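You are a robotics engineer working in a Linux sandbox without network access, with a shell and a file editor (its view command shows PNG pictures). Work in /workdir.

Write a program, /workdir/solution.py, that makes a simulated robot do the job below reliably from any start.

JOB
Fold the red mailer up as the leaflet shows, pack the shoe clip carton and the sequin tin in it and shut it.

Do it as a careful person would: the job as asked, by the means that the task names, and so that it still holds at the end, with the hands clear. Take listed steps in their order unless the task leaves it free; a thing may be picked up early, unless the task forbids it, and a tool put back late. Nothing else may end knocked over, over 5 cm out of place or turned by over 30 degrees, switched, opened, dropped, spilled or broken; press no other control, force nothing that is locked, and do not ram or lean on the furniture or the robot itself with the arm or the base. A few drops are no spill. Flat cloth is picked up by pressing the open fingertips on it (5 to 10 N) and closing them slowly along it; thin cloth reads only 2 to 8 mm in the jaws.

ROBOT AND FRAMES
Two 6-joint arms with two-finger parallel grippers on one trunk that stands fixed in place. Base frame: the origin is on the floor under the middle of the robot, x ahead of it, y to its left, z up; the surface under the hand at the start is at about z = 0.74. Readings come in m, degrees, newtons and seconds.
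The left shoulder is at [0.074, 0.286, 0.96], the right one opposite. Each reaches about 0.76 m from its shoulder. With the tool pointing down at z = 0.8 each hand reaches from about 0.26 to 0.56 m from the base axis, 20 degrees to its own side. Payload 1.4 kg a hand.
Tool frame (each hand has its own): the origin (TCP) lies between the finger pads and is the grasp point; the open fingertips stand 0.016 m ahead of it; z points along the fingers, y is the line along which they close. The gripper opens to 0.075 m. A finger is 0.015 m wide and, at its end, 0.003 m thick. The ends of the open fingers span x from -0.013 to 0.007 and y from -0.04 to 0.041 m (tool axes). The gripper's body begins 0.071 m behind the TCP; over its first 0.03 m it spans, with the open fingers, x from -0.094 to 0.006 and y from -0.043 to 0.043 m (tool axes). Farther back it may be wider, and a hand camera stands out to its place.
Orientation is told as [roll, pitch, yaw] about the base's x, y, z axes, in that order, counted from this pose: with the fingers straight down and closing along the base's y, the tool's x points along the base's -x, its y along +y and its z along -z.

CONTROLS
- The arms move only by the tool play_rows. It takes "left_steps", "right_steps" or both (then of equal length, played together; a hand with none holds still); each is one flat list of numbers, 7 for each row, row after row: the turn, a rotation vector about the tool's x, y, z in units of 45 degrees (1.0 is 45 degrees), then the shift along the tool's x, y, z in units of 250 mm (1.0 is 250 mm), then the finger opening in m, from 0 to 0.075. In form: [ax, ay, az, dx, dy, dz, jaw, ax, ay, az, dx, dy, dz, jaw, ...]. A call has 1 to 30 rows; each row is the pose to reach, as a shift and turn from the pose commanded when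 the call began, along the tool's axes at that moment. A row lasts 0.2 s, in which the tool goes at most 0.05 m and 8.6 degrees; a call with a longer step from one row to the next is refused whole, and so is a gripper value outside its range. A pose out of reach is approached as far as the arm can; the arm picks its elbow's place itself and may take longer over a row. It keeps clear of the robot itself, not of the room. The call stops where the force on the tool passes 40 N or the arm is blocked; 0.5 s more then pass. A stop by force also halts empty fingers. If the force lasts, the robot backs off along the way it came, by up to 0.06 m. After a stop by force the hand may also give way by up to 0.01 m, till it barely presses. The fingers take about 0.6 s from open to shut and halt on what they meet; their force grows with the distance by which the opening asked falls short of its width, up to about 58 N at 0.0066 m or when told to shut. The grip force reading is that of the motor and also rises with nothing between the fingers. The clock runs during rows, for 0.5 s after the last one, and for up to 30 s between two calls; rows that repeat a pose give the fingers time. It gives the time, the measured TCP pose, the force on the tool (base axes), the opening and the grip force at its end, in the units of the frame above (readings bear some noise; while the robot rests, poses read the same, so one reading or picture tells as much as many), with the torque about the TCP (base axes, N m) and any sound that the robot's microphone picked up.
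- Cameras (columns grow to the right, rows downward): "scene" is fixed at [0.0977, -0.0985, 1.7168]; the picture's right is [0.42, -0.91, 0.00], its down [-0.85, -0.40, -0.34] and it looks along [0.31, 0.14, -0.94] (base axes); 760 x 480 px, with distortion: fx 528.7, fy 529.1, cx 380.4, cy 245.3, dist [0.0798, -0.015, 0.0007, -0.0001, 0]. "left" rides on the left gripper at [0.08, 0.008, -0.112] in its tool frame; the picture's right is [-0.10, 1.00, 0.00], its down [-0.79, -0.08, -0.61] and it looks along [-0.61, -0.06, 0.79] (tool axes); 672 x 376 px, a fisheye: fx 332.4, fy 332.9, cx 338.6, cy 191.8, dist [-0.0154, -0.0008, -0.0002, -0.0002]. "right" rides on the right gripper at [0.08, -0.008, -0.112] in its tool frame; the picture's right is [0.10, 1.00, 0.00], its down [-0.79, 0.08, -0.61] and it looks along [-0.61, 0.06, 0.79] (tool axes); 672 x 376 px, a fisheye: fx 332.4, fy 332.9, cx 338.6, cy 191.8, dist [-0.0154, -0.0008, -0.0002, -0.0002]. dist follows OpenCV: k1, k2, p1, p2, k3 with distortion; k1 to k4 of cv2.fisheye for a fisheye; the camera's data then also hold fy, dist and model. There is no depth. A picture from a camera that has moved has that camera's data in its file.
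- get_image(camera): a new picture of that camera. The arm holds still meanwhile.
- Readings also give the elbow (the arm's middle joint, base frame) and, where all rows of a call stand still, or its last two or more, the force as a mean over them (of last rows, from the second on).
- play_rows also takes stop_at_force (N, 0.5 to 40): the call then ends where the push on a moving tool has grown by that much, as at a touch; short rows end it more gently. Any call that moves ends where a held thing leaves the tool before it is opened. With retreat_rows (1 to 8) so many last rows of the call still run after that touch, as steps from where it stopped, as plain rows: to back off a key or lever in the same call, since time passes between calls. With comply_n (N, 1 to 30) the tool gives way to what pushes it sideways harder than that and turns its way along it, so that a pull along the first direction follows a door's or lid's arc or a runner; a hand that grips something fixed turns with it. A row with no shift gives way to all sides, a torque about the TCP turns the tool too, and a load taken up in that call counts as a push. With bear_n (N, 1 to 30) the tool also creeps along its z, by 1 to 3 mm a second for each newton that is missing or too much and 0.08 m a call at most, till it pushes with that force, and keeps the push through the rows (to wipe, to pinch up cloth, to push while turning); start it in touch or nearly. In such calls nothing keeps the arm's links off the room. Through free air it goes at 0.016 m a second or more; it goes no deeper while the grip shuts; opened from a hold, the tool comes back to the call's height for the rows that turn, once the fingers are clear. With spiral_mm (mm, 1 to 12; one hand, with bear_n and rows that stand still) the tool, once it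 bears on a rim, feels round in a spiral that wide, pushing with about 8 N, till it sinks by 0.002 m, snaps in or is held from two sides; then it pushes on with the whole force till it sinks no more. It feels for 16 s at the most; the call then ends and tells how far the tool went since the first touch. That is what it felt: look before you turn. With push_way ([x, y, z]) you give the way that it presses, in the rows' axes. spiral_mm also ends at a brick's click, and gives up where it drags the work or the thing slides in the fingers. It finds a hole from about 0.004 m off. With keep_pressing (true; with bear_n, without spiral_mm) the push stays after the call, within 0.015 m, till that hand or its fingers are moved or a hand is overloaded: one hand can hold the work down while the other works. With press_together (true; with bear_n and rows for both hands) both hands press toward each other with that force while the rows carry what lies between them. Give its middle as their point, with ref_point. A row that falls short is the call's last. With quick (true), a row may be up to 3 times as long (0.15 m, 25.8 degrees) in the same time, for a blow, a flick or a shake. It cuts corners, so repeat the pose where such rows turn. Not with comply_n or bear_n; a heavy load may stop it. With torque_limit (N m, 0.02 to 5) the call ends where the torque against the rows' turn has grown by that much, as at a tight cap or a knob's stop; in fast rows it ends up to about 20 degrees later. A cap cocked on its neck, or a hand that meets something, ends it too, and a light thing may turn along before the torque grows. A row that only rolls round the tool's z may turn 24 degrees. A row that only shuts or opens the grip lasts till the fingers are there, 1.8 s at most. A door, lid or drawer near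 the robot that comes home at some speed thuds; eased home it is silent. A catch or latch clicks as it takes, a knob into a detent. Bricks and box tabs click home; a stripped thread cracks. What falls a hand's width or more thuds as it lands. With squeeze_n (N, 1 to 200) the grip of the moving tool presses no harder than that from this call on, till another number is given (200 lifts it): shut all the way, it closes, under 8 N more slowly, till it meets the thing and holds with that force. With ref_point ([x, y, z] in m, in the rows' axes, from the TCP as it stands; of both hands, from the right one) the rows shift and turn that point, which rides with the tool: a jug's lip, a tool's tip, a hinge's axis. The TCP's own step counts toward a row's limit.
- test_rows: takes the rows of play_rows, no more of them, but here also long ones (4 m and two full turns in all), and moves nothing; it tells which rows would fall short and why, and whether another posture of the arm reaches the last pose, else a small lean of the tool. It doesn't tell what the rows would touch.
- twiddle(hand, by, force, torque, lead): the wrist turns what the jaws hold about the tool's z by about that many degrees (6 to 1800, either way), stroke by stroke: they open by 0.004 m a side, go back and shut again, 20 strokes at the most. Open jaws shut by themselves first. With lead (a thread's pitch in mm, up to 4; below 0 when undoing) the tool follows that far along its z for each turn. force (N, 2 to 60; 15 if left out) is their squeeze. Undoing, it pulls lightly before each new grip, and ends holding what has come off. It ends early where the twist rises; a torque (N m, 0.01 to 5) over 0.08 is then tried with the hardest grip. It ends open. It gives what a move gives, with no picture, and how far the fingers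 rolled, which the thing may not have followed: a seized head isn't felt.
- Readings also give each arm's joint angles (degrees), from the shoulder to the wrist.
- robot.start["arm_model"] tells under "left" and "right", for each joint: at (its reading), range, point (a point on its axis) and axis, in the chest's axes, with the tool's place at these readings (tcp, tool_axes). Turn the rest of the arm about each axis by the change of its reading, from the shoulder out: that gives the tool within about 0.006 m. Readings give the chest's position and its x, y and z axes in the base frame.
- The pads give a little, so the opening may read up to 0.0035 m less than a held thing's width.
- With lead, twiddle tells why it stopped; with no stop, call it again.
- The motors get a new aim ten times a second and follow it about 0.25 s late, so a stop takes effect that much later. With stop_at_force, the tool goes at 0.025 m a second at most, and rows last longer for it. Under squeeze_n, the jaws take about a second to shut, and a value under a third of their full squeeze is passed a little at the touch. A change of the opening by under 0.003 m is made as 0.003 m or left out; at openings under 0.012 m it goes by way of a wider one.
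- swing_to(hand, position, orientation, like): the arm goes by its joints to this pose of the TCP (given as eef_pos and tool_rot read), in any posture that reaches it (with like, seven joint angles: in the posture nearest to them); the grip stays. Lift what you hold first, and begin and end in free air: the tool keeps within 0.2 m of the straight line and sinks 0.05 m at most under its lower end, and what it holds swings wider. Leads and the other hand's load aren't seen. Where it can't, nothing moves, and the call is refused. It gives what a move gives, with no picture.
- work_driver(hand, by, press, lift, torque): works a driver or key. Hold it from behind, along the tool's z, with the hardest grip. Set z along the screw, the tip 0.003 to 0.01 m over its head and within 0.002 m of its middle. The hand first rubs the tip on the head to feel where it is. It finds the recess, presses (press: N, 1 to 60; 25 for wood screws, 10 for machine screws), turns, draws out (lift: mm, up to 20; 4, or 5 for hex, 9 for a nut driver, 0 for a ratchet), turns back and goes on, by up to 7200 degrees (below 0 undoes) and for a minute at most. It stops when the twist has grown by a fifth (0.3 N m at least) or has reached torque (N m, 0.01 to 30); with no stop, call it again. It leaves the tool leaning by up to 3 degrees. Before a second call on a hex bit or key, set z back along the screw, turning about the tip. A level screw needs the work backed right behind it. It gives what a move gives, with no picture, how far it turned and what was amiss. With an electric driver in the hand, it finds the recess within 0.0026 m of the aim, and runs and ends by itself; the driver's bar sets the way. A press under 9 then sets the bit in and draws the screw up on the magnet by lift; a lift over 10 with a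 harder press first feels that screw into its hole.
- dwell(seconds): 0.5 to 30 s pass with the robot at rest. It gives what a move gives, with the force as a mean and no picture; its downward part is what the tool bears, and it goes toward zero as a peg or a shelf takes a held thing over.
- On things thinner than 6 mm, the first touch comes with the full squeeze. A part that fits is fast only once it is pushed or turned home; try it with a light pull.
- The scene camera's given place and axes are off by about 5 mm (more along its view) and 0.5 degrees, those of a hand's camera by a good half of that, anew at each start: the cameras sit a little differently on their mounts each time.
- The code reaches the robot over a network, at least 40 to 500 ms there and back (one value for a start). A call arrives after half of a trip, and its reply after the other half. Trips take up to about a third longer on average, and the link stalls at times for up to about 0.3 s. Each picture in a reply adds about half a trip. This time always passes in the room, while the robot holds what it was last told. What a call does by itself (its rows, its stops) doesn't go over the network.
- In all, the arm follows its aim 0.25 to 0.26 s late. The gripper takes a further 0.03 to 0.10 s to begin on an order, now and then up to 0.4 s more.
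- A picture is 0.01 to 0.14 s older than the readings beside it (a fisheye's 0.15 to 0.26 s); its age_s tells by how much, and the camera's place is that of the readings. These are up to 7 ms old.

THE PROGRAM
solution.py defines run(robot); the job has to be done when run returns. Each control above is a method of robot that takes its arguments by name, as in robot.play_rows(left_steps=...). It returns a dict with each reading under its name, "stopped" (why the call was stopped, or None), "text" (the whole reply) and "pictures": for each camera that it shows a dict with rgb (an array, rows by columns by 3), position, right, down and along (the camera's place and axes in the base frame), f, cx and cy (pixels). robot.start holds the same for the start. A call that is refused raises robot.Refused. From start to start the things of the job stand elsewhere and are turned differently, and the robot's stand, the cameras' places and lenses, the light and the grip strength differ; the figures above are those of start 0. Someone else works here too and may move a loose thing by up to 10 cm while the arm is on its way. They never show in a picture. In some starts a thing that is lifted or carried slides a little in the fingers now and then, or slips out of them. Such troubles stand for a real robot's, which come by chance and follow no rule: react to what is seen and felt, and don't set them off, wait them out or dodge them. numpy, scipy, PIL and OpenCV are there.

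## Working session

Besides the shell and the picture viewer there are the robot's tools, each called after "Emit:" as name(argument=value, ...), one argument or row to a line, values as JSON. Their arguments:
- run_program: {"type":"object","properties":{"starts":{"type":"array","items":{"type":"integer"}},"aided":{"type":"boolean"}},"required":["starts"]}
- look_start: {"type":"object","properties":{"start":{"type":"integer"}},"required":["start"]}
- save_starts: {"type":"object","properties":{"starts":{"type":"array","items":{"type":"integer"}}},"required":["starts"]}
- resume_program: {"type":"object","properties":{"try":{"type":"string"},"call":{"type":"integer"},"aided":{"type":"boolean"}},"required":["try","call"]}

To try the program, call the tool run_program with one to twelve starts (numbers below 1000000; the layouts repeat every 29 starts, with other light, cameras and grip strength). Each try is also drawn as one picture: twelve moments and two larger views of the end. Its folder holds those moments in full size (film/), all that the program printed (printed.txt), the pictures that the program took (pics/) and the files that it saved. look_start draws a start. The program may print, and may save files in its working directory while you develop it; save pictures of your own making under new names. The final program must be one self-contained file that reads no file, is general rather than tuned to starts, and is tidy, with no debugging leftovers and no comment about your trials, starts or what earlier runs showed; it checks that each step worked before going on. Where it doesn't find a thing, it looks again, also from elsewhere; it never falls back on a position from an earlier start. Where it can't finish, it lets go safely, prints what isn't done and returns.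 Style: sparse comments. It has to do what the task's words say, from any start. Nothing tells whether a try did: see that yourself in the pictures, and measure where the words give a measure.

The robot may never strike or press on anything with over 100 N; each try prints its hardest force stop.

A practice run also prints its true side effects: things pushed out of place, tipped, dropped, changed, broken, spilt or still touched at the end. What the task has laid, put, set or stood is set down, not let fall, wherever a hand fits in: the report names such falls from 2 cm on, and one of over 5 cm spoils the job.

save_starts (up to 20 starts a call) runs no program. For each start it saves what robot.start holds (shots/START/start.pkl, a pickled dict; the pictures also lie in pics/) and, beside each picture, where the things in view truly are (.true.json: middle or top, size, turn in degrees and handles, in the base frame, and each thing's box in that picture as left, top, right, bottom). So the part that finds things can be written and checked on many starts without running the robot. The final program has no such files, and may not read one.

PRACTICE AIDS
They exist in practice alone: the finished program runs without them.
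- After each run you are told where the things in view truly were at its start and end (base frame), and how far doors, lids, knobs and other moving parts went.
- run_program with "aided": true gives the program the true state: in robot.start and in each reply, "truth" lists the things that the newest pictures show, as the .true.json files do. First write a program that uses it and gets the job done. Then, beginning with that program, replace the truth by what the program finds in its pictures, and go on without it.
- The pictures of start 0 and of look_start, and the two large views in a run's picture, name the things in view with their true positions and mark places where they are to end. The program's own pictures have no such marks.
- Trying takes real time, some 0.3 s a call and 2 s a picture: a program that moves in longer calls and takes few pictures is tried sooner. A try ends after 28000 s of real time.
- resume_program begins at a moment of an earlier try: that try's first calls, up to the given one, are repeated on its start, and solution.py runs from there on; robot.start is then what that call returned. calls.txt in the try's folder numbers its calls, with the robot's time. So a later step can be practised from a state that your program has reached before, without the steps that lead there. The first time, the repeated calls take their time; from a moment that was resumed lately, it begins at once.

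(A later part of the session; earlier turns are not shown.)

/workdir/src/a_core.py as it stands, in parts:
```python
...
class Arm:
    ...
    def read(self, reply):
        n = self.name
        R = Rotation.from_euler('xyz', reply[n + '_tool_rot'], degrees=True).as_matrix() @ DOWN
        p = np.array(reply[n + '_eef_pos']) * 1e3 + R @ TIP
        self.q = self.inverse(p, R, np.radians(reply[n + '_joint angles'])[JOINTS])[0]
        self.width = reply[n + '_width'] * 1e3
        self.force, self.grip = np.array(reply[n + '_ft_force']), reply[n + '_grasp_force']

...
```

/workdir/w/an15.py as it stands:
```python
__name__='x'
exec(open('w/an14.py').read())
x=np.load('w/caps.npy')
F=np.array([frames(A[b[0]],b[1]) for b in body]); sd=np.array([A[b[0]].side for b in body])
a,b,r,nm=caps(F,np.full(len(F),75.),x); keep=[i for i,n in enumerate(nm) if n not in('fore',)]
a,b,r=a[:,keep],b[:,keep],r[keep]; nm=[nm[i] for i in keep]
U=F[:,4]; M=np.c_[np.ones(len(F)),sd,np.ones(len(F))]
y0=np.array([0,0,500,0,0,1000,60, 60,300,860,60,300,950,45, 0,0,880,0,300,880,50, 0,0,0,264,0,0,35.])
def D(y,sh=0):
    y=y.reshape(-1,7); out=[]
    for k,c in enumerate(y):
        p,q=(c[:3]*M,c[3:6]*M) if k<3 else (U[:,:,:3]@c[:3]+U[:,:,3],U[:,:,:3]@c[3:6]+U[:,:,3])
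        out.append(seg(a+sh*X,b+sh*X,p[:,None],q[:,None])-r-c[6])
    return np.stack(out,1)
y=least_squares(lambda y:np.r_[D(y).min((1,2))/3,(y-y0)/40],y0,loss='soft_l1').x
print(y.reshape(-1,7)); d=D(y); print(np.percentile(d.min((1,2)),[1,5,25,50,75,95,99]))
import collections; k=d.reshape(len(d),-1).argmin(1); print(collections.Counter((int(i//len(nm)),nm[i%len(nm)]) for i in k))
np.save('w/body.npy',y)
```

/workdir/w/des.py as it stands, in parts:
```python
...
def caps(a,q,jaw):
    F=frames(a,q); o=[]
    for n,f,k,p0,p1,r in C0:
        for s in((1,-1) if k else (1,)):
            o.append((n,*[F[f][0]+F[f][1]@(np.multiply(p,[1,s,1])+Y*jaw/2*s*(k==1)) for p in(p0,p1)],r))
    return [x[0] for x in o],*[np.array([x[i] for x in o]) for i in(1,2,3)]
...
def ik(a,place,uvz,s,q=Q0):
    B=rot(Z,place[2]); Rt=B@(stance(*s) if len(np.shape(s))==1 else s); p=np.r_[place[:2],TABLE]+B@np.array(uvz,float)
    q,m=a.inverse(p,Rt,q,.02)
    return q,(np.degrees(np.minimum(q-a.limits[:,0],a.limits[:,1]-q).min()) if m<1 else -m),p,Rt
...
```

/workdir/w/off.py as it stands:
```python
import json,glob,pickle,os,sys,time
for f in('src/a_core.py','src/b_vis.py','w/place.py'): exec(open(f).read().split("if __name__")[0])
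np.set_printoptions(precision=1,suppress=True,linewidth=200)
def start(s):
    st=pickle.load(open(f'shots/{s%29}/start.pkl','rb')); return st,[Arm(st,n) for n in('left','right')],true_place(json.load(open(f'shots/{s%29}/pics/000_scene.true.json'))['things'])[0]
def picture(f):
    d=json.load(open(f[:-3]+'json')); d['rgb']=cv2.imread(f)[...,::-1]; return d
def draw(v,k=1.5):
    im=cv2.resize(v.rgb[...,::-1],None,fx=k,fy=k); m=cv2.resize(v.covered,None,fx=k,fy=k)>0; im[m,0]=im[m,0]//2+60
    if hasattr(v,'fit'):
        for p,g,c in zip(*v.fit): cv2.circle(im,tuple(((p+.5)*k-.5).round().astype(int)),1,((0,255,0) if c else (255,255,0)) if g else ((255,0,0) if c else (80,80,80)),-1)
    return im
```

Emit:
resume_program(
  try="runs/018_start9",
  call=17,
  aided=true,
)

```text
start 9: the program ran to its end; ended at 83 s after 24 calls; force stops 0; side effects: none; picture: runs/026_start9/film.png
truly, at the start (base frame, m): red mailer middle [0.381, 0.036, 0.741], turned -85.0 degrees; shoe clip carton middle [0.395, -0.337, 0.748], turned -159.0 degrees; red mailer inside top [0.385, 0.037, 0.743], turned -85.0 degrees; sequin tin middle [0.462, 0.338, 0.748], turned -87.0 degrees; red mailer right front ear middle [0.311, -0.078, 0.741], turned to -0.0 degrees (shut 90.0, open 0.0); red mailer right outer wall middle [0.391, -0.081, 0.741], turned to -0.0 degrees (shut 90.0, open 0.0); red mailer right wall top middle [0.394, -0.114, 0.741], turned to -0.0 degrees (shut 90.0, open 0.0); red mailer front wall middle [0.301, 0.029, 0.741], turned to 0.0 degrees (shut 90.0, open 0.0); red mailer right inner wall middle [0.397, -0.146, 0.741], turned to -0.0 degrees (shut 90.0, open 0.0); red mailer right back ear middle [0.47, -0.064, 0.741], turned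 to 0.0 degrees (shut 90.0, open 0.0); red mailer left front ear middle [0.293, 0.137, 0.741], turned to -0.0 degrees (shut 90.0, open 0.0); red mailer left outer wall middle [0.371, 0.154, 0.741], turned to -0.0 degrees (shut 90.0, open 0.0); red mailer left wall top middle [0.368, 0.187, 0.741], turned to -0.0 degrees (shut 90.0, open 0.0); red mailer left inner wall middle [0.365, 0.219, 0.741], turned to -0.0 degrees (shut 90.0, open 0.0); red mailer back wall middle [0.462, 0.043, 0.741], turned to -0.0 degrees (shut 90.0, open 0.0); red mailer left back ear middle [0.451, 0.15, 0.741], turned to 0.0 degrees (shut 90.0, open 0.0)
truly, at the end (base frame, m): red mailer middle [0.351, 0.092, 0.742], turned -90.0 degrees; shoe clip carton middle [0.395, -0.337, 0.748], turned -159.0 degrees; red mailer inside top [0.355, 0.092, 0.743], turned -90.0 degrees; sequin tin middle [0.462, 0.338, 0.748], turned -87.0 degrees; red mailer right wall top middle [0.35, -0.059, 0.742], turned to 0.1 degrees (shut 90.0, open 0.0); red mailer right outer wall middle [0.35, -0.026, 0.742], turned to -0.0 degrees (shut 90.0, open 0.0); red mailer right inner wall middle [0.35, -0.091, 0.742], turned to -0.0 degrees (shut 90.0, open 0.0); red mailer left inner wall middle [0.352, 0.275, 0.742], turned to -0.0 degrees (shut 90.0, open 0.0); red mailer left wall top middle [0.352, 0.243, 0.742], turned to 0.2 degrees (shut 90.0, open 0.0); red mailer left front ear middle [0.272, 0.2, 0.742], turned to 1.0 degrees (shut 90.0, open 0.0); red mailer right front ear middle [0.271, -0.015, 0.742], turned to 0.0 degrees (shut 90.0, open 0.0); red mailer left outer wall middle [0.352, 0.21, 0.742], turned to 0.0 degrees (shut 90.0, open 0.0); red mailer right back ear middle [0.43, -0.016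, 0.742], turned to 0.0 degrees (shut 90.0, open 0.0); red mailer left back ear middle [0.431, 0.199, 0.742], turned to 1.1 degrees (shut 90.0, open 0.0); red mailer front wall middle [0.27, 0.093, 0.742], turned to 0.2 degrees (shut 90.0, open 0.0); red mailer back wall middle [0.432, 0.092, 0.742], turned to 0.0 degrees (shut 90.0, open 0.0)
truly, parts that move: red mailer right front ear turns from 90 (shut) to 0 (open) degrees: -0 at the start, -0 to -0 on the way, 0 at the end; red mailer right outer wall turns from 90 (shut) to 0 (open) degrees: -0 at the start, -0.3 to 0.1 on the way, -0 at the end; red mailer right wall top turns from 90 (shut) to 0 (open) degrees: -0 at the start, -0 to 0.2 on the way, 0.1 at the end; red mailer front wall turns from 90 (shut) to 0 (open) degrees: 0 at the start, 0 to 0.2 on the way, 0.2 at the end; red mailer right inner wall turns from 90 (shut) to 0 (open) degrees: -0 at the start, -0 to -0 on the way, -0 at the end; red mailer right back ear turns from 90 (shut) to 0 (open) degrees: 0 at the start, 0 to 0 on the way, 0 at the end; red mailer left front ear turns from 90 (shut) to 0 (open) degrees: -0 at the start, -0 to 2.5 on the way, 1 at the end; red mailer left outer wall turns from 90 (shut) to 0 (open) degrees: -0 at the start, -0 to 2.7 on the way, 0 at the end
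#18 on |l[  0 118   3] e[-2  1 -1] |r[   0 -118    3] e[0 0 0] |  box(381 36 5) 
#19 dragged |l[ 23  99 103] e[ 1  2 -2] |r[  -1 -166  103] e[ 0  0 -1] |  box(388 22 3) 
[267 295] [290 321] [390.   13.2   2.9]
#21 seen |  box(388 22 3) 
#22 rod |r[ 165 -140    4] e[-2 -1 -1] |  box(388 22 3) 
#24 sq w71.0 g11.8 |l[72 95  1] e[-3 -1 -5] |  box(388 22 3) 
#25 r w70.4 g9.3 |l[72 95  6] e[-3 -1 -5] | ba=9 lbe=3 box(388 22 3) 
#26 under w46.5 |r[ 172 -112    4] e[ 0 -7 -2] | lfe=2 lbe=2 lo=3 rw=3 box(390 23 3) z5 t3 
#27 off |l[72 95 46] e[-2 -1 -4] | lfe~2 lo=2 rw=2 box(386 27 5) z3 t2 
#29 held |l[-27  53  -4] e[-1  0 -1] | ba=2 rw=5 box(386 27 5) left hand out of reach, approached as far as the arm can: row 20 (row 20: the arm would meet the robot's body; short by 0.028 m and 6.0 degrees)
#31 to20 F[-1.  1.  2.] |r[162 -97  33] e[ 5 -3 12] |l[-27  53  -4] e[ 0  0 -1] | ba=10 li=5 rw=35 box(387 28 6) 
#32 to40 F[-0.2 -0.1  0.3] |r[142 -71  65] e[-11   6   7] |l[-27  53  -4] e[ 0  0 -1] | rw=31 box(387 28 6) 
#33 to65 F[0.  0.4 0.4] |r[104 -59  94] e[-16   4   1] |l[-27  53  -4] e[ 0  0 -1] | rw=31 box(387 28 6) 
#34 to90 F[ 0.6  1.  -0.1] |r[ 60 -55 103] e[-19   2  -8] |l[-27  53  -4] e[ 0  0 -1] | rw=31 box(387 28 6) 
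#35 to110 F[ 0.1 -0.1  0.1] |r[ 25 -50  98] e[-18  -2 -18] |l[-27  53  -4] e[ 0  0 -1] | rw~31 box(387 28 6) 
#36 to122 F[ 0.1  0.9 -1. ] |r[  5 -50  90] e[-14  -7 -21] |l[-27  53  -4] e[ 0  0 -1] | rw~31 box(387 28 6) 
#38 free |r[  5 -50  90] e[-15  -7 -21] |l[-40 200  60] e[-41  39 -30] MISS8 | rw=30 box(351 92 0) 
#39 to135 F[-0.   0.2 -0.1] |r[-15 -50  76] e[-12 -10 -22] | rw=30 box(351 92 0) 
#40 to150 F[0.2 0.  0. ] |r[-33 -50  56] e[ -8  -9 -20] | rw=30 box(351 92 0) 
#41 to160 F[ 0.1  0.6 -0.7] |r[-41 -50  39] e[ -5  -9 -17] | rw~30 box(351 92 0)
```

```bash
cd /workdir; ls runs/026_start9/film; python - <<'E'
import pickle,numpy as np
b=np.load('w/body.npy'); print(b.shape,b[:20])
c=pickle.load(open('w/coll.pkl','rb')); print(type(c),len(c), c[0] if isinstance(c,list) else list(c)[:3])
E
grep -l "body" w/*.py; grep -h "robot's body" runs/*/printed.txt | cut -c1-200 | sort | uniq -c | sort -rn | head -5
```

```text
00_26s.png
01_34s.png
02_39s.png
03_44s.png
04_51s.png
05_60s.png
06_60s.png
07_68s.png
08_74s.png
09_74s.png
10_81s.png
11_83s.png
(28,) [ 1.30803108e-05  5.64139327e-06  5.00000000e+02 -6.62485932e-11
 -5.06023548e-04  1.00000004e+03  5.99999984e+01  5.99999787e+01
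  2.99999976e+02  8.60000013e+02  5.99999732e+01  2.99998538e+02
  9.50000428e+02  4.50000003e+01 -2.61073830e+00  6.36708819e-03
  8.79958493e+02 -1.58577798e+00  3.00003873e+02  8.79974747e+02]
<class 'tuple'> 2 [[('right', array([ 0.86229669,  0.4193835 ,  2.30457894, -0.01371206,  1.97748107,
        1.40273711]), np.int64(75), 'left', array([0.80760246, 0.29927201, 2.12428294, 0.53596866, 1.88962718,
       1.01180995]), np.int64(75), np.float64(121.07654750328193), 168.0), ('left', array([0.53626392, 0.83848482, 1.6651528 , 0.5623814 , 1.19368094,
       1.61734572]), np.int64(75), 'right', array([0.54936173, 1.15729045, 0.90604886, 1.19806601, 1.35228009,
       1.32310541]), np.int64(75), np.float64(50.35091548937365), 35.0), ('left', array([0.4636768 , 0.55061522, 1.85402716, 0.57922812, 1.19479808,
       1.65554031]), np.int64(75), 'right', array([ 0.72345262,  0.72767864,  1.53760464,  0.82519281,  1.48068701,
       -0.34929692]), np.int64(0), np.float64(71.14497999346794), 120.0), ('left', array([ 0.81020854,  1.35342487,  0.61820336,  1.06041412,  2.22658307,
       -0.18885135]), np.int64(75), 'right', array([ 0.31424998,  0.89216026,  1.24228554,  0.36251418,  1.3029135 ,
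       -0.13693733]), np.int64(0), np.float64(152.3703406546536), 154.0), ('right', array([0.67048597, 0.46799757, 2.06243435, 0.30032901, 1.46891165,
       1.92650411]), np.int64(0), 'left', array([ 0.45906649,  0.71110953,  1.48205986,  0.6004596 ,  0.88481988,
       -0.58186323]), np.int64(75), np.float64(96.11340166342184), 57.0), ('left', array([0.55786966, 1.16110708, 0.86144121, 0.95921042, 1.80441095,
       0.44971491]), np.int64(75), 'right', array([ 0.47407854,  0.7420415 ,  1.78302717, -0.12165968,  1.42201791,
       -1.49247604]), np.int64(75), np.float64(131.20982795039308), 168.0), ('right', array([0.6266269 , 0.66578226, 1.72047099, 0.75549005, 1.57076891,
       1.33929491]), np.int64(75), 'left', array([0.70782525, 0.66974325, 1.82041389, 0.74366057, 1.41309446,
       1.75628039]), np.int64(0), np.float64(74.16735053794196), 108.0), ('right', array([ 0.82402767,  1.17188564,  0.76130634,  1.20484949,  1.64965984,
       -0.28272834]), np.int64(75), 'left', array([0.36462723, 0.44636818, 2.1962602 , 0.49883589, 1.57077924,
       0.94687199]), np.int64(0), np.float64(168.78210879636308), 199.0), ('left', array([0.71732486, 1.29503017, 0.5424711 , 1.30391725, 1.57075246,
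       0.19599225]), np.int64(0), 'right', array([ 0.35574685,  0.50359943,  1.91865483,  0.39915167,  1.82440785,
       -0.17998288]), np.int64(75), np.float64(193.94894729600384), 250.0), ('right', array([0.68714454, 0.80533703, 1.46777302, 0.81065886, 1.8014903 ,
       1.41205357]), np.int64(0), 'left', array([ 0.55361906,  0.62093306,  1.95424398,  0.56630841,  1.5707414 ,
       -0.37929052]), np.int64(0), np.float64(180.6776371902188), 226.0), ('left', array([ 0.58224619,  0.90081179,  1.15868149,  0.91819523,  1.64690321,
       -0.05889539]), np.int64(0), 'right', array([ 0.68011737,  0.36901981,  1.86335449,  0.54123169,  1.32230351,
       -1.07619491]), np.int64(0), np.float64(127.52069069450084), 146.0), ('right', array([0.67790505, 0.60729439, 1.95340175, 0.04646364, 1.58739325,
       0.28975722]), np.int64(75), 'left', array([0.56876822, 1.05865091, 1.0913628 , 0.99302092, 1.56262996,
       1.75819356]), np.int64(0), np.float64(51.449206036100094), 66.0), ('left', array([0.75825805, 0.92383026, 1.10146815, 1.10266729, 1.57703222,
       0.44362466]), np.int64(0), 'right', array([ 0.36936193,  0.52122752,  1.68920732,  0.93133302,  1.57071908,
       -0.1396924 ]), np.int64(75), np.float64(169.42163194784686), 227.0), ('right', array([ 0.80888055,  0.86344319,  1.4863872 ,  0.57058251,  1.85913945,
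       -1.51880117]), np.int64(75), 'left', array([ 0.60508048,  0.34770968,  2.44725108, -0.31936577,  1.40850269,
       -0.64776551]), np.int64(0), np.float64(131.00825039146483), 153.0), ('left', array([ 1.16272063,  1.07945164,  1.31456011,  0.70696954,  2.21786275,
       -0.85504824]), np.int64(0), 'right', array([0.45485217, 0.68930373, 2.04632638, 0.29164411, 1.8437965 ,
       0.5393117 ]), np.int64(75), np.float64(133.7856818776656), 187.0), ('right', array([0.78021837, 0.67373445, 1.81744542, 0.21411791, 1.58635461,
       0.46249601]), np.int64(75), 'left', array([0.45700917, 0.78999449, 1.82347659, 0.33226307, 1.36606608,
       0.05975431]), np.int64(0), np.float64(82.18197319859806), 122.0), ('left', array([ 0.84512413,  0.64266937,  1.72816558,  0.7706855 ,  1.57074163,
       -1.31151063]), np.int64(75), 'right', array([ 0.7045632 ,  0.27424389,  2.31534142,  0.55224025,  1.5707356 ,
       -1.3919491 ]), np.int64(75), np.float64(213.39890100421678), 266.0), ('right', array([ 0.80052611,  0.48735903,  2.28126205, -0.36193295,  1.26691293,
       -1.07992395]), np.int64(0), 'left', array([0.58943238, 0.65685586, 1.88966724, 0.59498806, 1.57079149,
       1.85948985]), np.int64(75), np.float64(42.576082479853326), 80.0), ('right', array([ 0.94482933,  0.92060964,  1.2302499 ,  0.9909813 ,  1.57072976,
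       -0.97397141]), np.int64(0), 'left', array([ 0.24996074,  0.09114279,  2.49405706,  0.07322433,  1.23500869,
       -0.68112419]), np.int64(75), np.float64(154.15860916843994), 212.0), ('left', array([ 0.93613278,  0.65088249,  2.03918288, -0.12398838,  1.91985865,
        0.92812086]), np.int64(75), 'right', array([0.46980452, 0.83047335, 1.75874648, 0.62869725, 1.39668944,
       1.1369085 ]), np.int64(0), np.float64(38.04261118273821), 83.0), ('right', array([0.36797399, 1.11787773, 1.07148745, 0.98742082, 1.27473947,
       1.2375018 ]), np.int64(75), 'left', array([0.65400681, 0.94402605, 1.2786337 , 0.85892043, 1.39411637,
       1.49662689]), np.int64(0), np.float64(75.25285621429764), 55.0), ('left', array([ 0.80853704,  0.711876  ,  1.55221402,  0.67833182,  1.46913658,
       -0.01135202]), np.int64(75), 'right', array([0.4146532 , 0.63198655, 1.77436153, 0.73539591, 1.57072846,
       0.39381584]), np.int64(75), np.float64(128.6778021249164), 185.0), ('right', array([0.8555344 , 1.13223839, 0.80102855, 1.16277857, 2.21671598,
       0.07483582]), np.int64(75), 'left', array([0.0587146 , 0.17786031, 2.01205458, 0.53596561, 1.39299377,
       0.77496597]), np.int64(75), np.float64(238.49195543702754), 287.0), ('left', array([ 0.6931753 ,  0.75824678,  1.69076922, -0.17928649,  1.56760668,
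       -0.60475991]), np.int64(75), 'right', array([0.40432218, 0.9356059 , 1.4189449 , 0.14865478, 1.88740271,
       1.36295251]), np.int64(75), np.float64(106.39464786662397), 90.0), ('right', array([0.46734591, 1.35441967, 0.88025395, 1.27350561, 0.73518156,
       0.12708813]), np.int64(0), 'left', array([ 0.9669741 ,  0.47071989,  1.90155326,  0.59699505,  1.68658521,
       -0.20894978]), np.int64(75), np.float64(88.74722585922082), 82.0), ('left', array([ 1.04285357,  1.14018287,  1.1861926 ,  1.16766256,  2.39928519,
       -0.82936532]), np.int64(75), 'right', array([0.02993804, 0.4166001 , 2.0769915 , 0.57920372, 1.15520152,
       1.12517101]), np.int64(0), np.float64(222.8558035163207), 281.0), ('right', array([ 0.92919486,  0.97816165,  1.45382407,  0.39373459,  2.44784008,
       -0.74472389]), np.int64(0), 'left', array([ 0.15656005,  0.24069226,  2.24846136,  0.44307237,  1.06675217,
       -1.52343617]), np.int64(0), np.float64(239.31488138275017), 282.0), ('left', array([ 0.68895742,  0.68953155,  1.53367426,  0.71823549,  1.28439819,
       -0.6390052 ]), np.int64(0), 'right', array([0.68906927, 0.27197502, 1.94145608, 0.92830339, 1.57075737,
       1.14967556]), np.int64(75), np.float64(145.1996524861504), 138.0), ('right', array([ 0.73083103,  0.66749221,  1.51385801,  0.78427093,  1.44739126,
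       -0.01585339]), np.int64(75), 'left', array([0.69669139, 0.30917801, 2.18667489, 0.23544078, 1.48827536,
       1.47141244]), np.int64(0), np.float64(35.769337775747424), 67.0), ('left', array([0.47781419, 0.69783909, 1.52625138, 0.57196139, 1.48897371,
       1.26924973]), np.int64(75), 'right', array([7.68779553e-01, 5.08765440e-01, 2.03690353e+00, 4.37816256e-04,
       2.36124800e+00, 8.09038417e-01]), np.int64(0), np.float64(98.93398486558816), 156.0), ('left', array([ 0.64803011,  1.2106277 ,  0.78375001,  0.96351118,  1.61615086,
       -0.92289207]), np.int64(75), 'right', array([ 0.38476348,  0.70053176,  1.60821504,  0.80344287,  1.19523926,
       -1.01167527]), np.int64(0), np.float64(168.11065545329964), 193.0), ('right', array([ 0.86775369,  0.58215963,  2.19135997, -0.30790953,  1.67481786,
       -0.27634219]), np.int64(75), 'left', array([ 0.63429892,  0.35190847,  2.45319147, -0.35265831,  1.19115141,
        0.72403745]), np.int64(0), np.float64(78.49482252996475), 52.0), ('left', array([0.44417476, 0.87144471, 1.19985882, 0.81959191, 1.36681122,
       0.41787343]), np.int64(75), 'right', array([ 0.66830826,  0.6966062 ,  1.54420384,  0.43664757,  1.31727526,
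       -1.14029316]), np.int64(75), np.float64(20.39739945893643), 74.0), ('right', array([ 0.72127603,  1.28366792,  0.585741  ,  1.34749686,  1.483431  ,
       -1.05957266]), np.int64(75), 'left', array([0.45565345, 0.58324427, 1.94989339, 0.60832493, 1.57078235,
       1.03620111]), np.int64(0), np.float64(151.94487094317137), 177.0), ('left', array([ 0.68479108,  1.03803702,  0.96627632,  1.13678455,  1.52286551,
       -1.3774565 ]), np.int64(0), 'right', array([ 0.45944741,  0.71942776,  2.07189908, -0.51070602,  1.2380421 ,
       -1.06860944]), np.int64(0), np.float64(91.00863368064378), 129.0), ('right', array([ 0.86377424,  1.14528331,  0.68338784,  1.31312804,  1.57072902,
       -1.03564308]), np.int64(75), 'left', array([0.24707476, 0.45275612, 2.05383605, 0.63488701, 1.57078557,
       1.35993923]), np.int64(75), np.float64(143.28374090604294), 192.0), ('left', array([0.61415905, 0.60033117, 1.9308144 , 0.22459661, 1.18395072,
       0.71191757]), np.int64(0), 'right', array([ 0.63486416,  0.76882473,  1.32521089,  1.03096702,  1.60516235,
       -0.17655016]), np.int64(0), np.float64(83.44944670466893), 113.0), ('right', array([0.73070993, 0.57687748, 1.96852451, 0.32545402, 1.49959216,
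       1.82909996]), np.int64(0), 'left', array([0.4565634 , 0.76000207, 1.63280425, 0.72155083, 1.00145525,
       1.39674316]), np.int64(0), np.float64(54.09074674287899), 30.0), ('left', array([ 0.75261496,  1.05700406,  1.12303085,  0.88707454,  1.89619255,
       -0.17801204]), np.int64(0), 'right', array([ 0.54812467,  0.56347949,  2.16600799,  0.3654403 ,  1.69306685,
       -0.87144954]), np.int64(75), np.float64(247.090982036281), 286.0), ('right', array([0.23276725, 0.79247252, 1.81463993, 0.63674665, 0.63187865,
       0.91313589]), np.int64(75), 'left', array([0.84657778, 1.04682776, 0.92011526, 0.85813547, 1.99173984,
       0.89737277]), np.int64(75), np.float64(107.13868065083147), 34.0), ('left', array([ 0.61771799,  0.68452239,  2.0091299 , -0.2154935 ,  1.33421673,
        0.45144608]), np.int64(75), 'right', array([ 0.5279164 ,  0.86179854,  1.79499344,  0.12801793,  1.9101436 ,
       -1.42724643]), np.int64(0), np.float64(172.4384134935315), 194.0), ('right', array([ 0.54436788,  0.72799155,  1.84640651, -0.12338562,  1.05441486,
       -0.81902036]), np.int64(75), 'left', array([0.64829598, 0.72362498, 1.77552059, 0.34292136, 1.99104949,
       1.19849538]), np.int64(75), np.float64(52.941314151342304), 99.0), ('left', array([ 0.91260395,  1.04909571,  1.00435777,  1.08803137,  1.57074295,
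       -0.31829247]), np.int64(75), 'right', array([ 0.38152419,  0.52093104,  2.46391559, -0.02050559,  1.21958551,
        1.09809672]), np.int64(0), np.float64(106.2840299499576), 118.0), ('right', array([ 0.96106486,  0.68370179,  1.92039483,  0.31592302,  1.91518789,
       -1.17782204]), np.int64(0), 'left', array([ 0.57019744,  0.50053464,  2.54226838, -0.58604751,  1.16213282,
        0.21140785]), np.int64(0), np.float64(97.62414526503049), 135.0), ('left', array([0.57547825, 1.20754339, 0.8468894 , 1.05471175, 1.26318318,
       0.96910254]), np.int64(0), 'right', array([ 0.61023182,  0.81895759,  2.12851094, -0.35687944,  2.25067786,
       -0.4763628 ]), np.int64(0), np.float64(146.12589026023994), 198.0), ('right', array([0.83180707, 0.3538414 , 2.09553872, 0.22440463, 1.78751342,
       0.85302979]), np.int64(75), 'left', array([0.63410029, 0.59628703, 1.88838311, 0.4546907 , 0.84898432,
       0.56025699]), np.int64(0), np.float64(68.12958614653105), 36.0), ('left', array([ 0.72030437,  1.32342349,  0.44601154,  1.53124824,  1.21086756,
       -0.35896607]), np.int64(0), 'right', array([0.40960847, 0.4189126 , 1.98427571, 0.42731708, 1.67181203,
       0.96703748]), np.int64(75), np.float64(107.52148028433376), 155.0), ('right', array([ 0.95721526,  0.76433593,  1.68888825,  0.57738602,  1.68171414,
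       -1.21767593]), np.int64(0), 'left', array([ 0.30206335,  0.43949613,  2.25184454, -0.0144564 ,  1.25870341,
        1.20626225]), np.int64(75), np.float64(108.21005551593169), 149.0), ('left', array([ 0.71431269,  0.80848581,  1.56380367,  0.33259991,  1.33904745,
       -1.61866378]), np.int64(0), 'right', array([0.38695862, 0.64186716, 1.52583272, 0.66043185, 1.35487066,
       0.48584366]), np.int64(75), np.float64(68.39850165219599), 83.0), ('right', array([ 0.81441164,  0.71735452,  1.73730752,  0.43022563,  1.64859583,
       -0.48519121]), np.int64(75), 'left', array([ 0.69590708,  0.43830289,  2.26979352,  0.41580323,  1.65594963,
       -0.55750176]), np.int64(0), np.float64(204.59038491176875), 242.0), ('left', array([0.62505949, 0.84237604, 1.42671735, 0.68353922, 1.35008317,
       1.71231965]), np.int64(0), 'right', array([ 0.78976233,  0.46846282,  2.00848267,  0.42444103,  2.15247366,
       -0.04445714]), np.int64(0), np.float64(80.1046196784155), 128.0), ('right', array([0.66403398, 0.89938186, 1.29401975, 0.76149808, 1.63292111,
       1.60194228]), np.int64(0), 'left', array([ 0.26502657,  0.88664969,  1.13324441,  1.19248079,  1.08514615,
       -0.53659886]), np.int64(75), np.float64(104.28506026221893), 148.0), ('left', array([ 0.36996488,  0.73866516,  2.14716553, -0.51394843,  0.95526074,
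        1.29299962]), np.int64(75), 'right', array([ 0.96900593,  0.70288499,  1.88330502, -0.12347687,  2.16564122,
        0.29720968]), np.int64(0), np.float64(42.75731772914909), 21.0), ('right', array([1.00692373, 1.1715556 , 0.7569253 , 1.2868255 , 1.82021573,
       0.02293884]), np.int64(0), 'left', array([ 0.11036446,  0.24051689,  2.79003548, -0.79153681,  1.2405391 ,
       -0.68320301]), np.int64(0), np.float64(183.0255586152393), 231.0), ('left', array([0.6376751 , 0.93105277, 1.32795189, 0.88245092, 1.57076451,
       0.48706632]), np.int64(75), 'right', array([ 0.9598359 ,  0.63991028,  2.06231015, -0.09919892,  2.36694553,
< truncated lines 128-1952 >
... -0.14415107]), array([ 224.        , -313.05374978,  797.3009325 ]), array([[-0.99215233,  0.05788706,  0.11082794],
       [ 0.07290867,  0.98792824,  0.13668257],
       [-0.1015779 ,  0.14369025, -0.98439578]])), ('right', array([ 0.99964123,  0.48169104,  2.12742508,  0.78074311,  1.87902468,
       -0.33184079]), array([ 236.        , -153.57213526,  787.72808889]), array([[-0.22118678, -0.9666927 ,  0.12876972],
       [-0.9184205 ,  0.16206965, -0.36088394],
       [ 0.32799421, -0.19808751, -0.92367805]])), ('left', array([-0.05782258,  0.38280184,  2.50582556,  0.20697209,  0.53147896,
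       -0.26783125]), array([272.        , 160.91733479, 804.51776567]), array([[-0.95900575,  0.27380986,  0.07304879],
       [ 0.07886891,  0.50546661, -0.85923408],
       [-0.27219048, -0.81824915, -0.50634047]])), ('right', array([1.05011103, 0.88356499, 1.86135611, 1.20104573, 2.46144589,
       1.82442671]), array([ 270.        , -164.4742693 ,  762.91938728]), array([[-0.71121761,  0.54085192,  0.44905312],
       [-0.01638939,  0.62586121, -0.77976223],
       [-0.70278083, -0.56194034, -0.43625928]])), ('left', array([0.96713541, 0.45733289, 2.21554162, 0.15512734, 1.52020752,
       0.05986844]), array([242.        ,  15.25145986, 748.36459461]), array([[-0.58875127,  0.79725426,  0.13325757],
       [ 0.74858837,  0.59998152, -0.28220138],
       [-0.30493833, -0.06639136, -0.95005516]])), ('right', array([ 0.3616856 ,  0.23240838,  2.91269556, -0.63150225,  0.59552565,
       -1.34488727]), array([255.        , -90.44772563, 794.55822583]), array([[ 0.46743781, -0.8838902 ,  0.0154919 ],
       [-0.40772885, -0.20000867,  0.89092857],
       [-0.78438452, -0.4227702 , -0.45387915]])), ('left', array([1.22949229, 0.53738961, 1.85155298, 0.89211556, 2.01089445,
       1.47133947]), array([205.        ,   5.49972579, 794.5014555 ]), array([[-0.90096089, -0.2432381 ,  0.35931143],
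       [-0.15311801,  0.95305302,  0.26123707],
       [-0.40598565,  0.18034733, -0.89590763]])), ('right', array([1.00320987, 0.38428474, 2.26253304, 0.44517793, 1.76710936,
       0.47374076]), array([214.        , -87.74029607, 759.31332484]), array([[-0.85271399, -0.48630933,  0.1907409 ],
       [-0.50512319,  0.86068738, -0.06377923],
       [-0.13315185, -0.15073309, -0.97956629]])), ('left', array([ 1.0411984 ,  0.22359722,  2.35024161,  0.45792018,  1.84409938,
       -0.50443155]), array([246.        , 120.20913969, 796.57260843]), array([[-0.04523513,  0.95708748,  0.28624698],
       [ 0.99840277,  0.03360467,  0.04541625],
       [ 0.03384809,  0.28784419, -0.95707891]])), ('right', array([0.87533069, 0.15183093, 2.47949981, 0.35540965, 1.52602691,
       0.7547375 ]), array([184.        , -91.42069307, 779.82869367]), array([[-0.98964438, -0.12822973,  0.06450684],
       [-0.11766836,  0.98210598,  0.14704421],
       [-0.08220799,  0.13793106, -0.98702425]])), ('left', array([0.72893774, 0.14964101, 2.76852816, 0.07893916, 2.70020237,
       1.40883024]), array([301.        , 280.99750353, 805.24695781]), array([[-0.3040878 , -0.69826688,  0.64803856],
       [-0.29369898,  0.71583379,  0.63350051],
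       [-0.90624032,  0.00231151, -0.42275659]])), ('right', array([ 0.88071671,  0.24965185,  2.57591656,  0.31026313,  2.09521334,
       -1.21419716]), array([ 288.        , -223.16784056,  790.45966949]), array([[ 0.40154211, -0.82890299,  0.389466  ],
       [-0.78772606, -0.52951098, -0.31481069],
       [ 0.46717404, -0.18038277, -0.86556945]])), ('left', array([ 0.70008382,  0.15519876,  2.89882366, -0.77628123,  1.19681817,
       -1.37217894]), array([298.        ,  64.97367006, 806.84407689]), array([[ 0.69816409,  0.6472414 ,  0.30601548],
       [ 0.60516771, -0.30513014, -0.73530106],
       [-0.38254274,  0.69855148, -0.6047205 ]])), ('right', array([ 0.98702296,  0.08731726,  2.8359591 , -0.23558114,  2.04271707,
       -0.93435123]), array([ 281.        , -172.91034222,  787.47647221]), array([[ 0.21486574, -0.77468564,  0.59472252],
       [-0.97427961, -0.21236492,  0.07536835],
       [ 0.06791143, -0.5956201 , -0.80039036]])), ('left', array([ 0.05033088, -0.25407266,  2.66314802,  0.67969482,  1.57618543,
        0.76050765]), array([202.        , 263.61110271, 815.72522214]), array([[-0.75703962, -0.65122498,  0.05288704],
       [-0.65202406,  0.75819323,  0.00276687],
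       [-0.04190045, -0.03238899, -0.99859667]])), ('right', array([ 0.74098847,  0.15515822,  2.57392254, -0.1049004 ,  2.10556566,
        0.70571807]), array([ 332.        , -143.59593377,  790.62254426]), array([[-0.744027  ,  0.11545827,  0.65809817],
       [ 0.07561755,  0.99317904, -0.08875459],
       [-0.66385676, -0.01627204, -0.7476827 ]])), ('left', array([ 0.90085746,  0.13328657,  2.39586422,  0.61631798,  1.68632773,
       -1.43036628]), array([258.        , 153.58539665, 805.63880809]), array([[ 0.684326  ,  0.72385181,  0.0879573 ],
       [ 0.72009115, -0.68984724,  0.07469624],
       [ 0.11474611,  0.01222069, -0.99331968]])), ('right', array([1.09330672, 0.7757632 , 1.61196278, 0.66826496, 2.22511126,
       0.66617359]), array([324.        ,  16.01391371, 773.68188585]), array([[-0.78066715, -0.25220524,  0.57179657],
       [-0.44173128,  0.86990739, -0.21939602],
       [-0.44207724, -0.4238557 , -0.79051506]])), ('left', array([ 0.20887074,  0.11501225,  2.86968593, -0.54583311,  1.37983747,
        0.85804986]), array([325.        , 175.19599226, 782.75287906]), array([[-0.73296235, -0.35325439,  0.58135835],
       [-0.60395415,  0.73120348, -0.31714485],
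       [-0.31305844, -0.58356902, -0.74929408]])), ('right', array([0.65359479, 0.63878404, 2.3965148 , 0.66492044, 2.19529062,
       0.11785709]), array([ 207.        , -316.25782949,  767.21913159]), array([[-0.75553942, -0.65494811,  0.01425359],
       [-0.45848934,  0.51311595, -0.72560288],
       [ 0.46791849, -0.5547567 , -0.68796605]])), ('left', array([ 0.50776972, -0.25352759,  2.89654017, -0.09537415,  1.13358715,
       -1.64173611]), array([278.        , 135.92571236, 817.22897634]), array([[ 0.69722352,  0.67647332,  0.23719868],
       [ 0.64623252, -0.44991823, -0.61640662],
       [-0.31026262,  0.58305869, -0.75085263]])), ('right', array([-0.04547495,  0.2340959 ,  2.75991696,  0.13396271,  1.02023764,
        0.73080969]), array([ 212.        , -186.23900371,  768.874597  ]), array([[-0.72275816,  0.69018826,  0.0355079 ],
       [ 0.60232195,  0.60388814,  0.52204156],
       [ 0.33886416,  0.39869698, -0.85218061]])), ('left', array([ 0.56124931, -0.25233877,  2.65795035,  0.47701888,  1.44052927,
       -0.34706896]), array([215.        , 192.19484578, 815.60802785]), array([[-0.58050863,  0.80109759,  0.14578196],
       [ 0.76334308,  0.59773356, -0.24499375],
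       [-0.28340267, -0.03093934, -0.95850179]])), ('right', array([-0.31196931,  0.18071311,  2.90840737, -0.17633908,  1.11134113,
        0.8088733 ]), array([ 247.        , -245.25752842,  753.84433209]), array([[-0.51011522,  0.7944005 ,  0.32971247],
       [ 0.84589005,  0.39395108,  0.35954496],
       [ 0.15573211,  0.46230985, -0.87293592]])), ('left', array([ 0.74758809, -0.04253026,  2.71056185,  0.140859  ,  1.67948909,
        0.55669421]), array([221.        , 146.2787845 , 777.25938212]), array([[-0.93186696,  0.18548694,  0.31179891],
       [ 0.14765942,  0.97892866, -0.14105099],
       [-0.331392  , -0.08540071, -0.93962017]])), ('right', array([1.03563452, 0.53056315, 2.00050685, 0.94436832, 1.97063066,
       0.33993256]), array([ 223.        , -137.496296  ,  801.06011979]), array([[-0.74014653, -0.64763101,  0.18098947],
       [-0.64616131,  0.61045545, -0.45806081],
       [ 0.18616837, -0.45598051, -0.87030058]])), ('left', array([ 0.61147402,  0.18409459,  2.58889171,  0.32415502,  1.54334978,
       -0.64878261]), array([227.        , 209.32995877, 754.35067281]), array([[-0.3044662 ,  0.9523009 ,  0.02057507],
       [ 0.95111029,  0.30511972, -0.0478662 ],
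       [-0.05186088,  0.00499552, -0.99864182]])), ('right', array([ 0.78965762,  0.29442528,  2.48516351,  0.21707832,  1.45623335,
       -1.05151587]), array([ 252.        , -130.58995825,  744.88759416]), array([[ 0.27683251, -0.96070906,  0.02004643],
       [-0.94577671, -0.26872225,  0.18246854],
       [-0.16991226, -0.06947267, -0.98300731]])), ('left', array([-0.18227214,  0.4508424 ,  2.44681861,  0.3122414 ,  0.56989362,
       -0.28130321]), array([281.        , 191.52338357, 795.04674769]), array([[-0.98542203,  0.12409892,  0.11637388],
       [-0.02930922,  0.54997572, -0.83466621],
       [-0.16758398, -0.8259093 , -0.53832094]])), ('right', array([ 1.1072881 ,  0.47341586,  1.90769704,  0.75384479,  1.57542333,
       -0.87884701]), array([237.        , -23.47632662, 802.53508111]), array([[ 4.03485367e-01, -9.14957388e-01,  7.24816784e-03],
       [-9.14985805e-01, -4.03466240e-01,  3.99636883e-03],
       [-7.32116167e-04, -8.24444703e-03, -9.99965746e-01]])), ('left', array([ 1.08244231,  0.16295097,  2.37955136,  0.08783967,  1.7435836 ,
       -0.07106496]), array([248.        ,  19.55226522, 809.80219931]), array([[-0.3492131 ,  0.85741759,  0.3780017 ],
       [ 0.80638608,  0.48045107, -0.34483077],
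       [-0.47727529,  0.18439589, -0.85918941]])), ('right', array([1.00258929, 0.71732762, 1.73267057, 0.59187106, 1.65067895,
       0.58604882]), array([259.        ,  29.99757682, 748.50487008]), array([[-0.90840226, -0.40026749,  0.12079431],
       [-0.39833741,  0.91633156,  0.04078938],
       [-0.1270143 , -0.01106372, -0.99183918]])), ('left', array([ 0.09569554, -0.04930115,  2.75526146,  0.26126774,  1.12898768,
        0.12547478]), array([214.        , 202.04657855, 786.46075388]), array([[-0.99268346,  0.03623817,  0.11517958],
       [-0.0183496 ,  0.89754715, -0.44053649],
       [-0.11934334, -0.43942679, -0.89031526]])), ('right', array([ 0.17606762, -0.61506825,  3.0476483 ,  0.132829  ,  1.39952304,
       -1.38571955]), array([ 267.        , -274.86068679,  805.50759314]), array([[ 0.1076023 , -0.85994743,  0.49891097],
       [-0.96462071,  0.03118216,  0.26179105],
       [-0.24068366, -0.50942918, -0.82616783]])), ('left', array([0.88901186, 0.53925144, 2.13499235, 0.01632618, 1.70644175,
       1.05618614]), array([310.        , -29.02207034, 751.51410067]), array([[-0.91650028, -0.13337808,  0.37714391],
       [-0.23940321,  0.93818689, -0.24998293],
       [-0.32048923, -0.31939888, -0.89177969]])), ('right', array([-0.21090161,  0.84132431,  2.8066803 , -1.15010219,  0.71249264,
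        0.93430699]), array([ 318.        , -190.34020417,  743.81183198]), array([[-0.71198734,  0.44624565,  0.54216127],
       [ 0.69008182,  0.30188944,  0.65776124],
       [ 0.12985033,  0.84245331, -0.52288747]])), ('left', array([-0.56138744,  0.46036936,  2.40359297,  0.35715365,  0.63243659,
       -0.70304015]), array([309.        , 302.96203729, 775.96429044]), array([[-0.88229755,  0.26407892,  0.38963234],
       [-0.10337178,  0.69886482, -0.70774448],
       [-0.45920073, -0.66471821, -0.58930841]])), ('right', array([-1.13676429e-04, -3.67682181e-02,  2.77864282e+00,  2.67399807e-01,
        1.51827938e+00,  1.11136259e+00]), array([ 235.        , -250.89630387,  767.16695764]), array([[-0.44566677,  0.88542849,  0.13189961],
       [ 0.89511886,  0.44273388,  0.05243037],
       [-0.01197308,  0.1414323 , -0.98987552]])), ('left', array([1.09938996, 0.56709672, 1.79885088, 0.74238254, 1.67003197,
       0.33706215]), array([219.        ,  -3.97501003, 791.65988543]), array([[-0.72106109,  0.68513116,  0.10327731],
       [ 0.68990681,  0.72372916,  0.01564297],
       [-0.06402732,  0.08253126, -0.99452958]])), ('right', array([ 1.22138512,  0.63178083,  2.22087877, -0.28157546,  2.3444795 ,
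       -0.01810832]), array([309.        ,   9.83037539, 760.0616391 ]), array([[-0.27825038, -0.54793516,  0.78888769],
       [-0.80141963,  0.58515798,  0.12376072],
       [-0.52943677, -0.59779361, -0.60194642]])), ('left', array([0.91351319, 0.26110774, 2.2908226 , 0.53097709, 1.57569804,
       0.5067373 ]), array([197.        ,  89.06295675, 786.56428886]), array([[-0.91739765,  0.39599071,  0.03965987],
       [ 0.39435144,  0.91793824, -0.04331675],
       [-0.05355834, -0.02409876, -0.99827389]])), ('right', array([ 0.69510755,  0.11204998,  2.63898447, -0.05461835,  2.32254759,
        0.76229138]), array([ 331.        , -207.01049037,  799.25572387]), array([[-0.66833942,  0.30371136,  0.67903006],
       [ 0.09949086,  0.94114656, -0.32302434],
       [-0.73717297, -0.14833261, -0.65922185]])), ('left', array([ 1.16004051,  0.88603382,  1.83141157,  1.00122637,  2.34302121,
       -0.88747728]), array([302.        , 124.10663963, 792.00792312]), array([[ 0.41592198,  0.77016008,  0.48359317],
       [ 0.43620536, -0.63556053,  0.63701468],
       [ 0.79795601, -0.05400248, -0.60029155]])), ('right', array([ 0.05582961, -0.25576806,  3.0294734 , -0.29780277,  1.43238916,
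       -0.83083728]), array([ 294.        , -293.9492783 ,  786.36941805]), array([[-0.42577967, -0.67442321,  0.60321223],
       [-0.7563791 ,  0.63117234,  0.171791  ],
       [-0.49659071, -0.38311201, -0.77885997]])), ('left', array([1.19618037, 0.70712119, 1.77177315, 0.98835993, 2.00155599,
       0.98848128]), array([204.        ,  50.57369969, 770.63391063]), array([[-0.93777295,  0.20239365,  0.28216787],
       [ 0.31104773,  0.85084006,  0.42346252],
       [-0.1543736 ,  0.48487937, -0.86084888]])), ('right', array([ 1.1487072 , -0.05192907,  2.58415508,  0.38194747,  2.07230591,
        1.07748137]), array([ 204.        , -109.90164803,  806.41552053]), array([[-0.85437158, -0.0061919 ,  0.51962569],
       [-0.01730373,  0.99971349, -0.01653823],
       [-0.51937441, -0.02312126, -0.85423394]]))]]
w/an13.py
w/an14.py
w/an15.py
w/e9.py
      1 #31 held |l[-17  38   1] e[-1  0 -1] |r[ 165 -105   12] e[-15   0  -1] |  box(381 34 5) left hand out of reach, approached as far as the arm can: row 7 (row 7: the arm would meet the robot's body; sho
      1 #29 held |l[-27  53  -4] e[-1  0 -1] | ba=2 rw=5 box(386 27 5) left hand out of reach, approached as far as the arm can: row 20 (row 20: the arm would meet the robot's body; short by 0.028 m and 6.0 d
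      1 #28 48s rest |r aim[-58. -22.  24.] err[-10.4   4.3 -18.1] |  box[516. -17.   4.] z2 t0 right hand out of reach, approached as far as the arm can: row 1 (row 1: the arm would meet the robot's body; sh
      1 #27 47s to110 |r aim[-43. -22.  24.] err[-24.9   4.3 -17.4] |  box[516. -17.   4.] z2 t0 right hand out of reach, approached as far as the arm can: row 1 (row 1: the arm would meet the robot's body; s
      1 #26 46s grip |r aim[-76. -22.   1.] err[11.1  5.9 18.3] |  box[516. -17.   4.] z2 t0 right hand out of reach, approached as far as the arm can: row 8 (row 8: the arm would meet the robot's body; short
```

View /workdir/runs/026_start9/film.png

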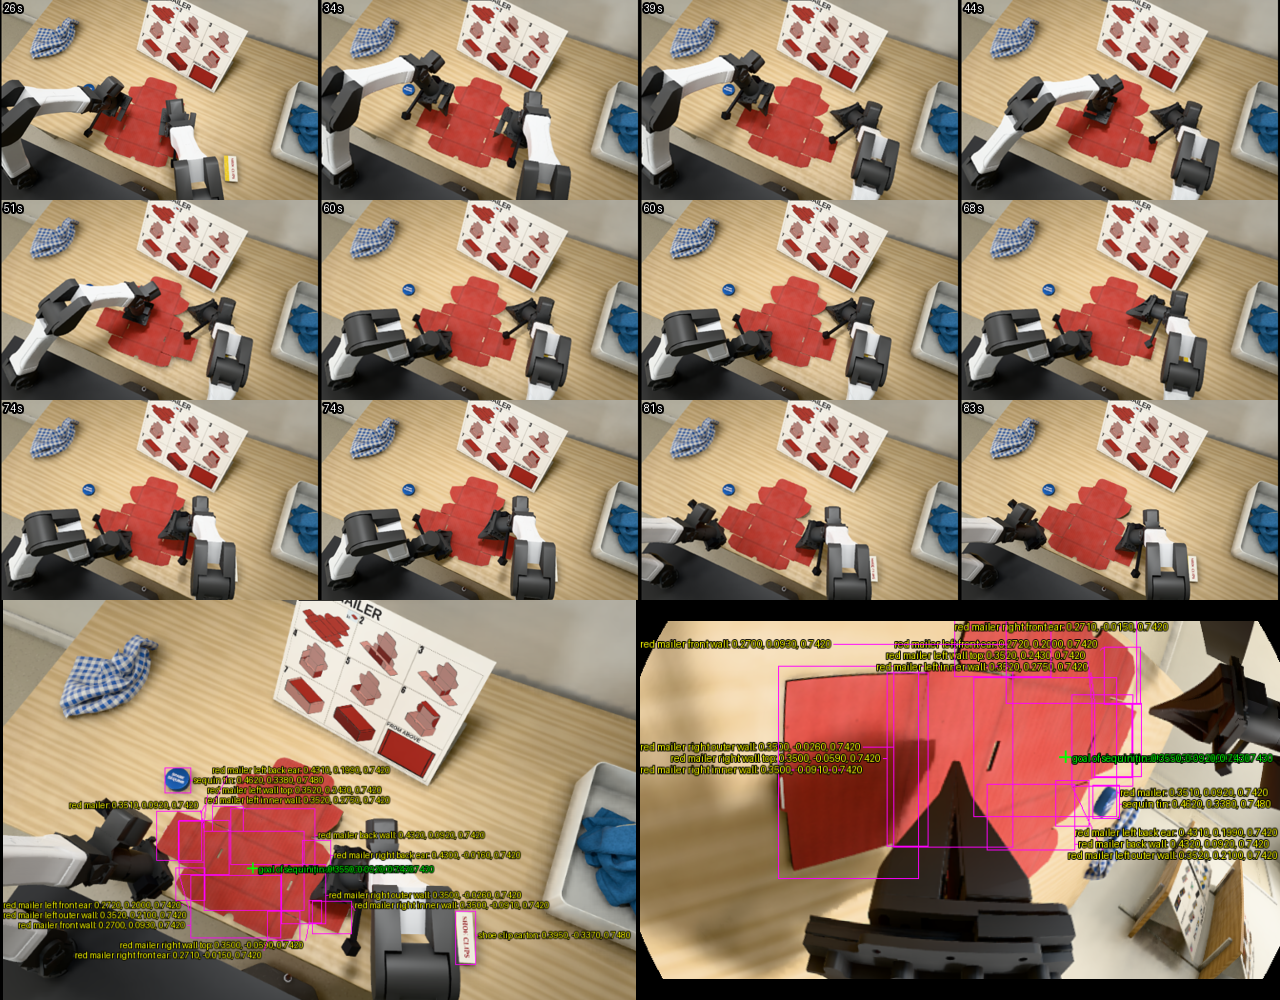

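```bash
cd /workdir; cat > w/d5.py <<'E'
exec(open('w/des.py').read())
c=pickle.load(open('w/coll.pkl','rb'))[1]; print(len(c))
rows=[]
for n,q,p,Rt in c:
    a=L if n=='left' else R
    nm,A,B,r=caps(a,q,0); pts=np.r_[A,B]; rr=np.r_[r,r]; nm=nm+nm
    k=[i for i in range(len(nm)) if nm[i]!='fore' or i>=len(r)]
    i=k[np.argmin((pts[:,0]-rr)[k])]; rows.append((pts[i,0]-rr[i],abs(pts[i,1]),pts[i,2],nm[i],np.degrees(q[2])))
rows.sort(key=lambda r:-r[0])
for r in rows[:70:3]: print('%.0f y%.0f z%.0f %s J3 %.0f'%r,end=' | ')
print()
for pl,uv,s in(((390,13,3),(-22,50,3),(-125,48,135)),((381,34,5),(-17,38,1),(-110,47,150))):
    q=ik(L,pl,uv,s)[0]; nm,A,B,r=caps(L,q,0); print([(n,*(np.minimum(a,b)-[x,0,0]).round().astype(int).tolist()) for n,a,b,x in zip(nm,A,B,r) if min(a[0],b[0])-x<230])
E
python w/d5.py; tail -5 w/an15.py | cut -c1-300
```

```text
287
186 y36 z808 rackA J3 98 | 184 y76 z841 rackA J3 142 | 183 y71 z830 rackA J3 135 | 183 y103 z877 rackA J3 125 | 182 y18 z992 l4b J3 113 | 180 y50 z924 cam J3 91 | 178 y62 z1008 l4b J3 101 | 173 y220 z891 cam J3 155 | 172 y134 z910 cam J3 115 | 171 y114 z855 l5 J3 132 | 170 y245 z917 cam J3 142 | 169 y61 z1025 l4b J3 102 | 169 y305 z853 cam J3 140 | 168 y75 z856 cam J3 140 | 168 y286 z850 cam J3 144 | 168 y393 z818 cam J3 138 | 167 y389 z843 cam J3 140 | 167 y261 z863 cam J3 151 | 167 y347 z861 cam J3 149 | 167 y296 z860 cam J3 145 | 166 y8 z847 cam J3 92 | 166 y37 z924 l4b J3 128 | 166 y130 z874 l4b J3 145 | 165 y202 z831 cam J3 151 | 
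[('motor', 217, 83, 826), ('l5', 210, 99, 871), ('l4b', 159, 143, 919), ('l4c', 183, 125, 920), ('fore', 166, 119, 944)]
[('motor', 205, 64, 825), ('l5', 196, 64, 873), ('l4', 227, 33, 917), ('l4b', 153, 113, 924), ('l4c', 177, 87, 924), ('fore', 143, 105, 949)]
    return np.stack(out,1)
y=least_squares(lambda y:np.r_[D(y).min((1,2))/3,(y-y0)/40],y0,loss='soft_l1').x
print(y.reshape(-1,7)); d=D(y); print(np.percentile(d.min((1,2)),[1,5,25,50,75,95,99]))
import collections; k=d.reshape(len(d),-1).argmin(1); print(collections.Counter((int(i//len(nm)),nm[i%len(nm)]) for i in k))
np.save('w/body.npy',y)
```

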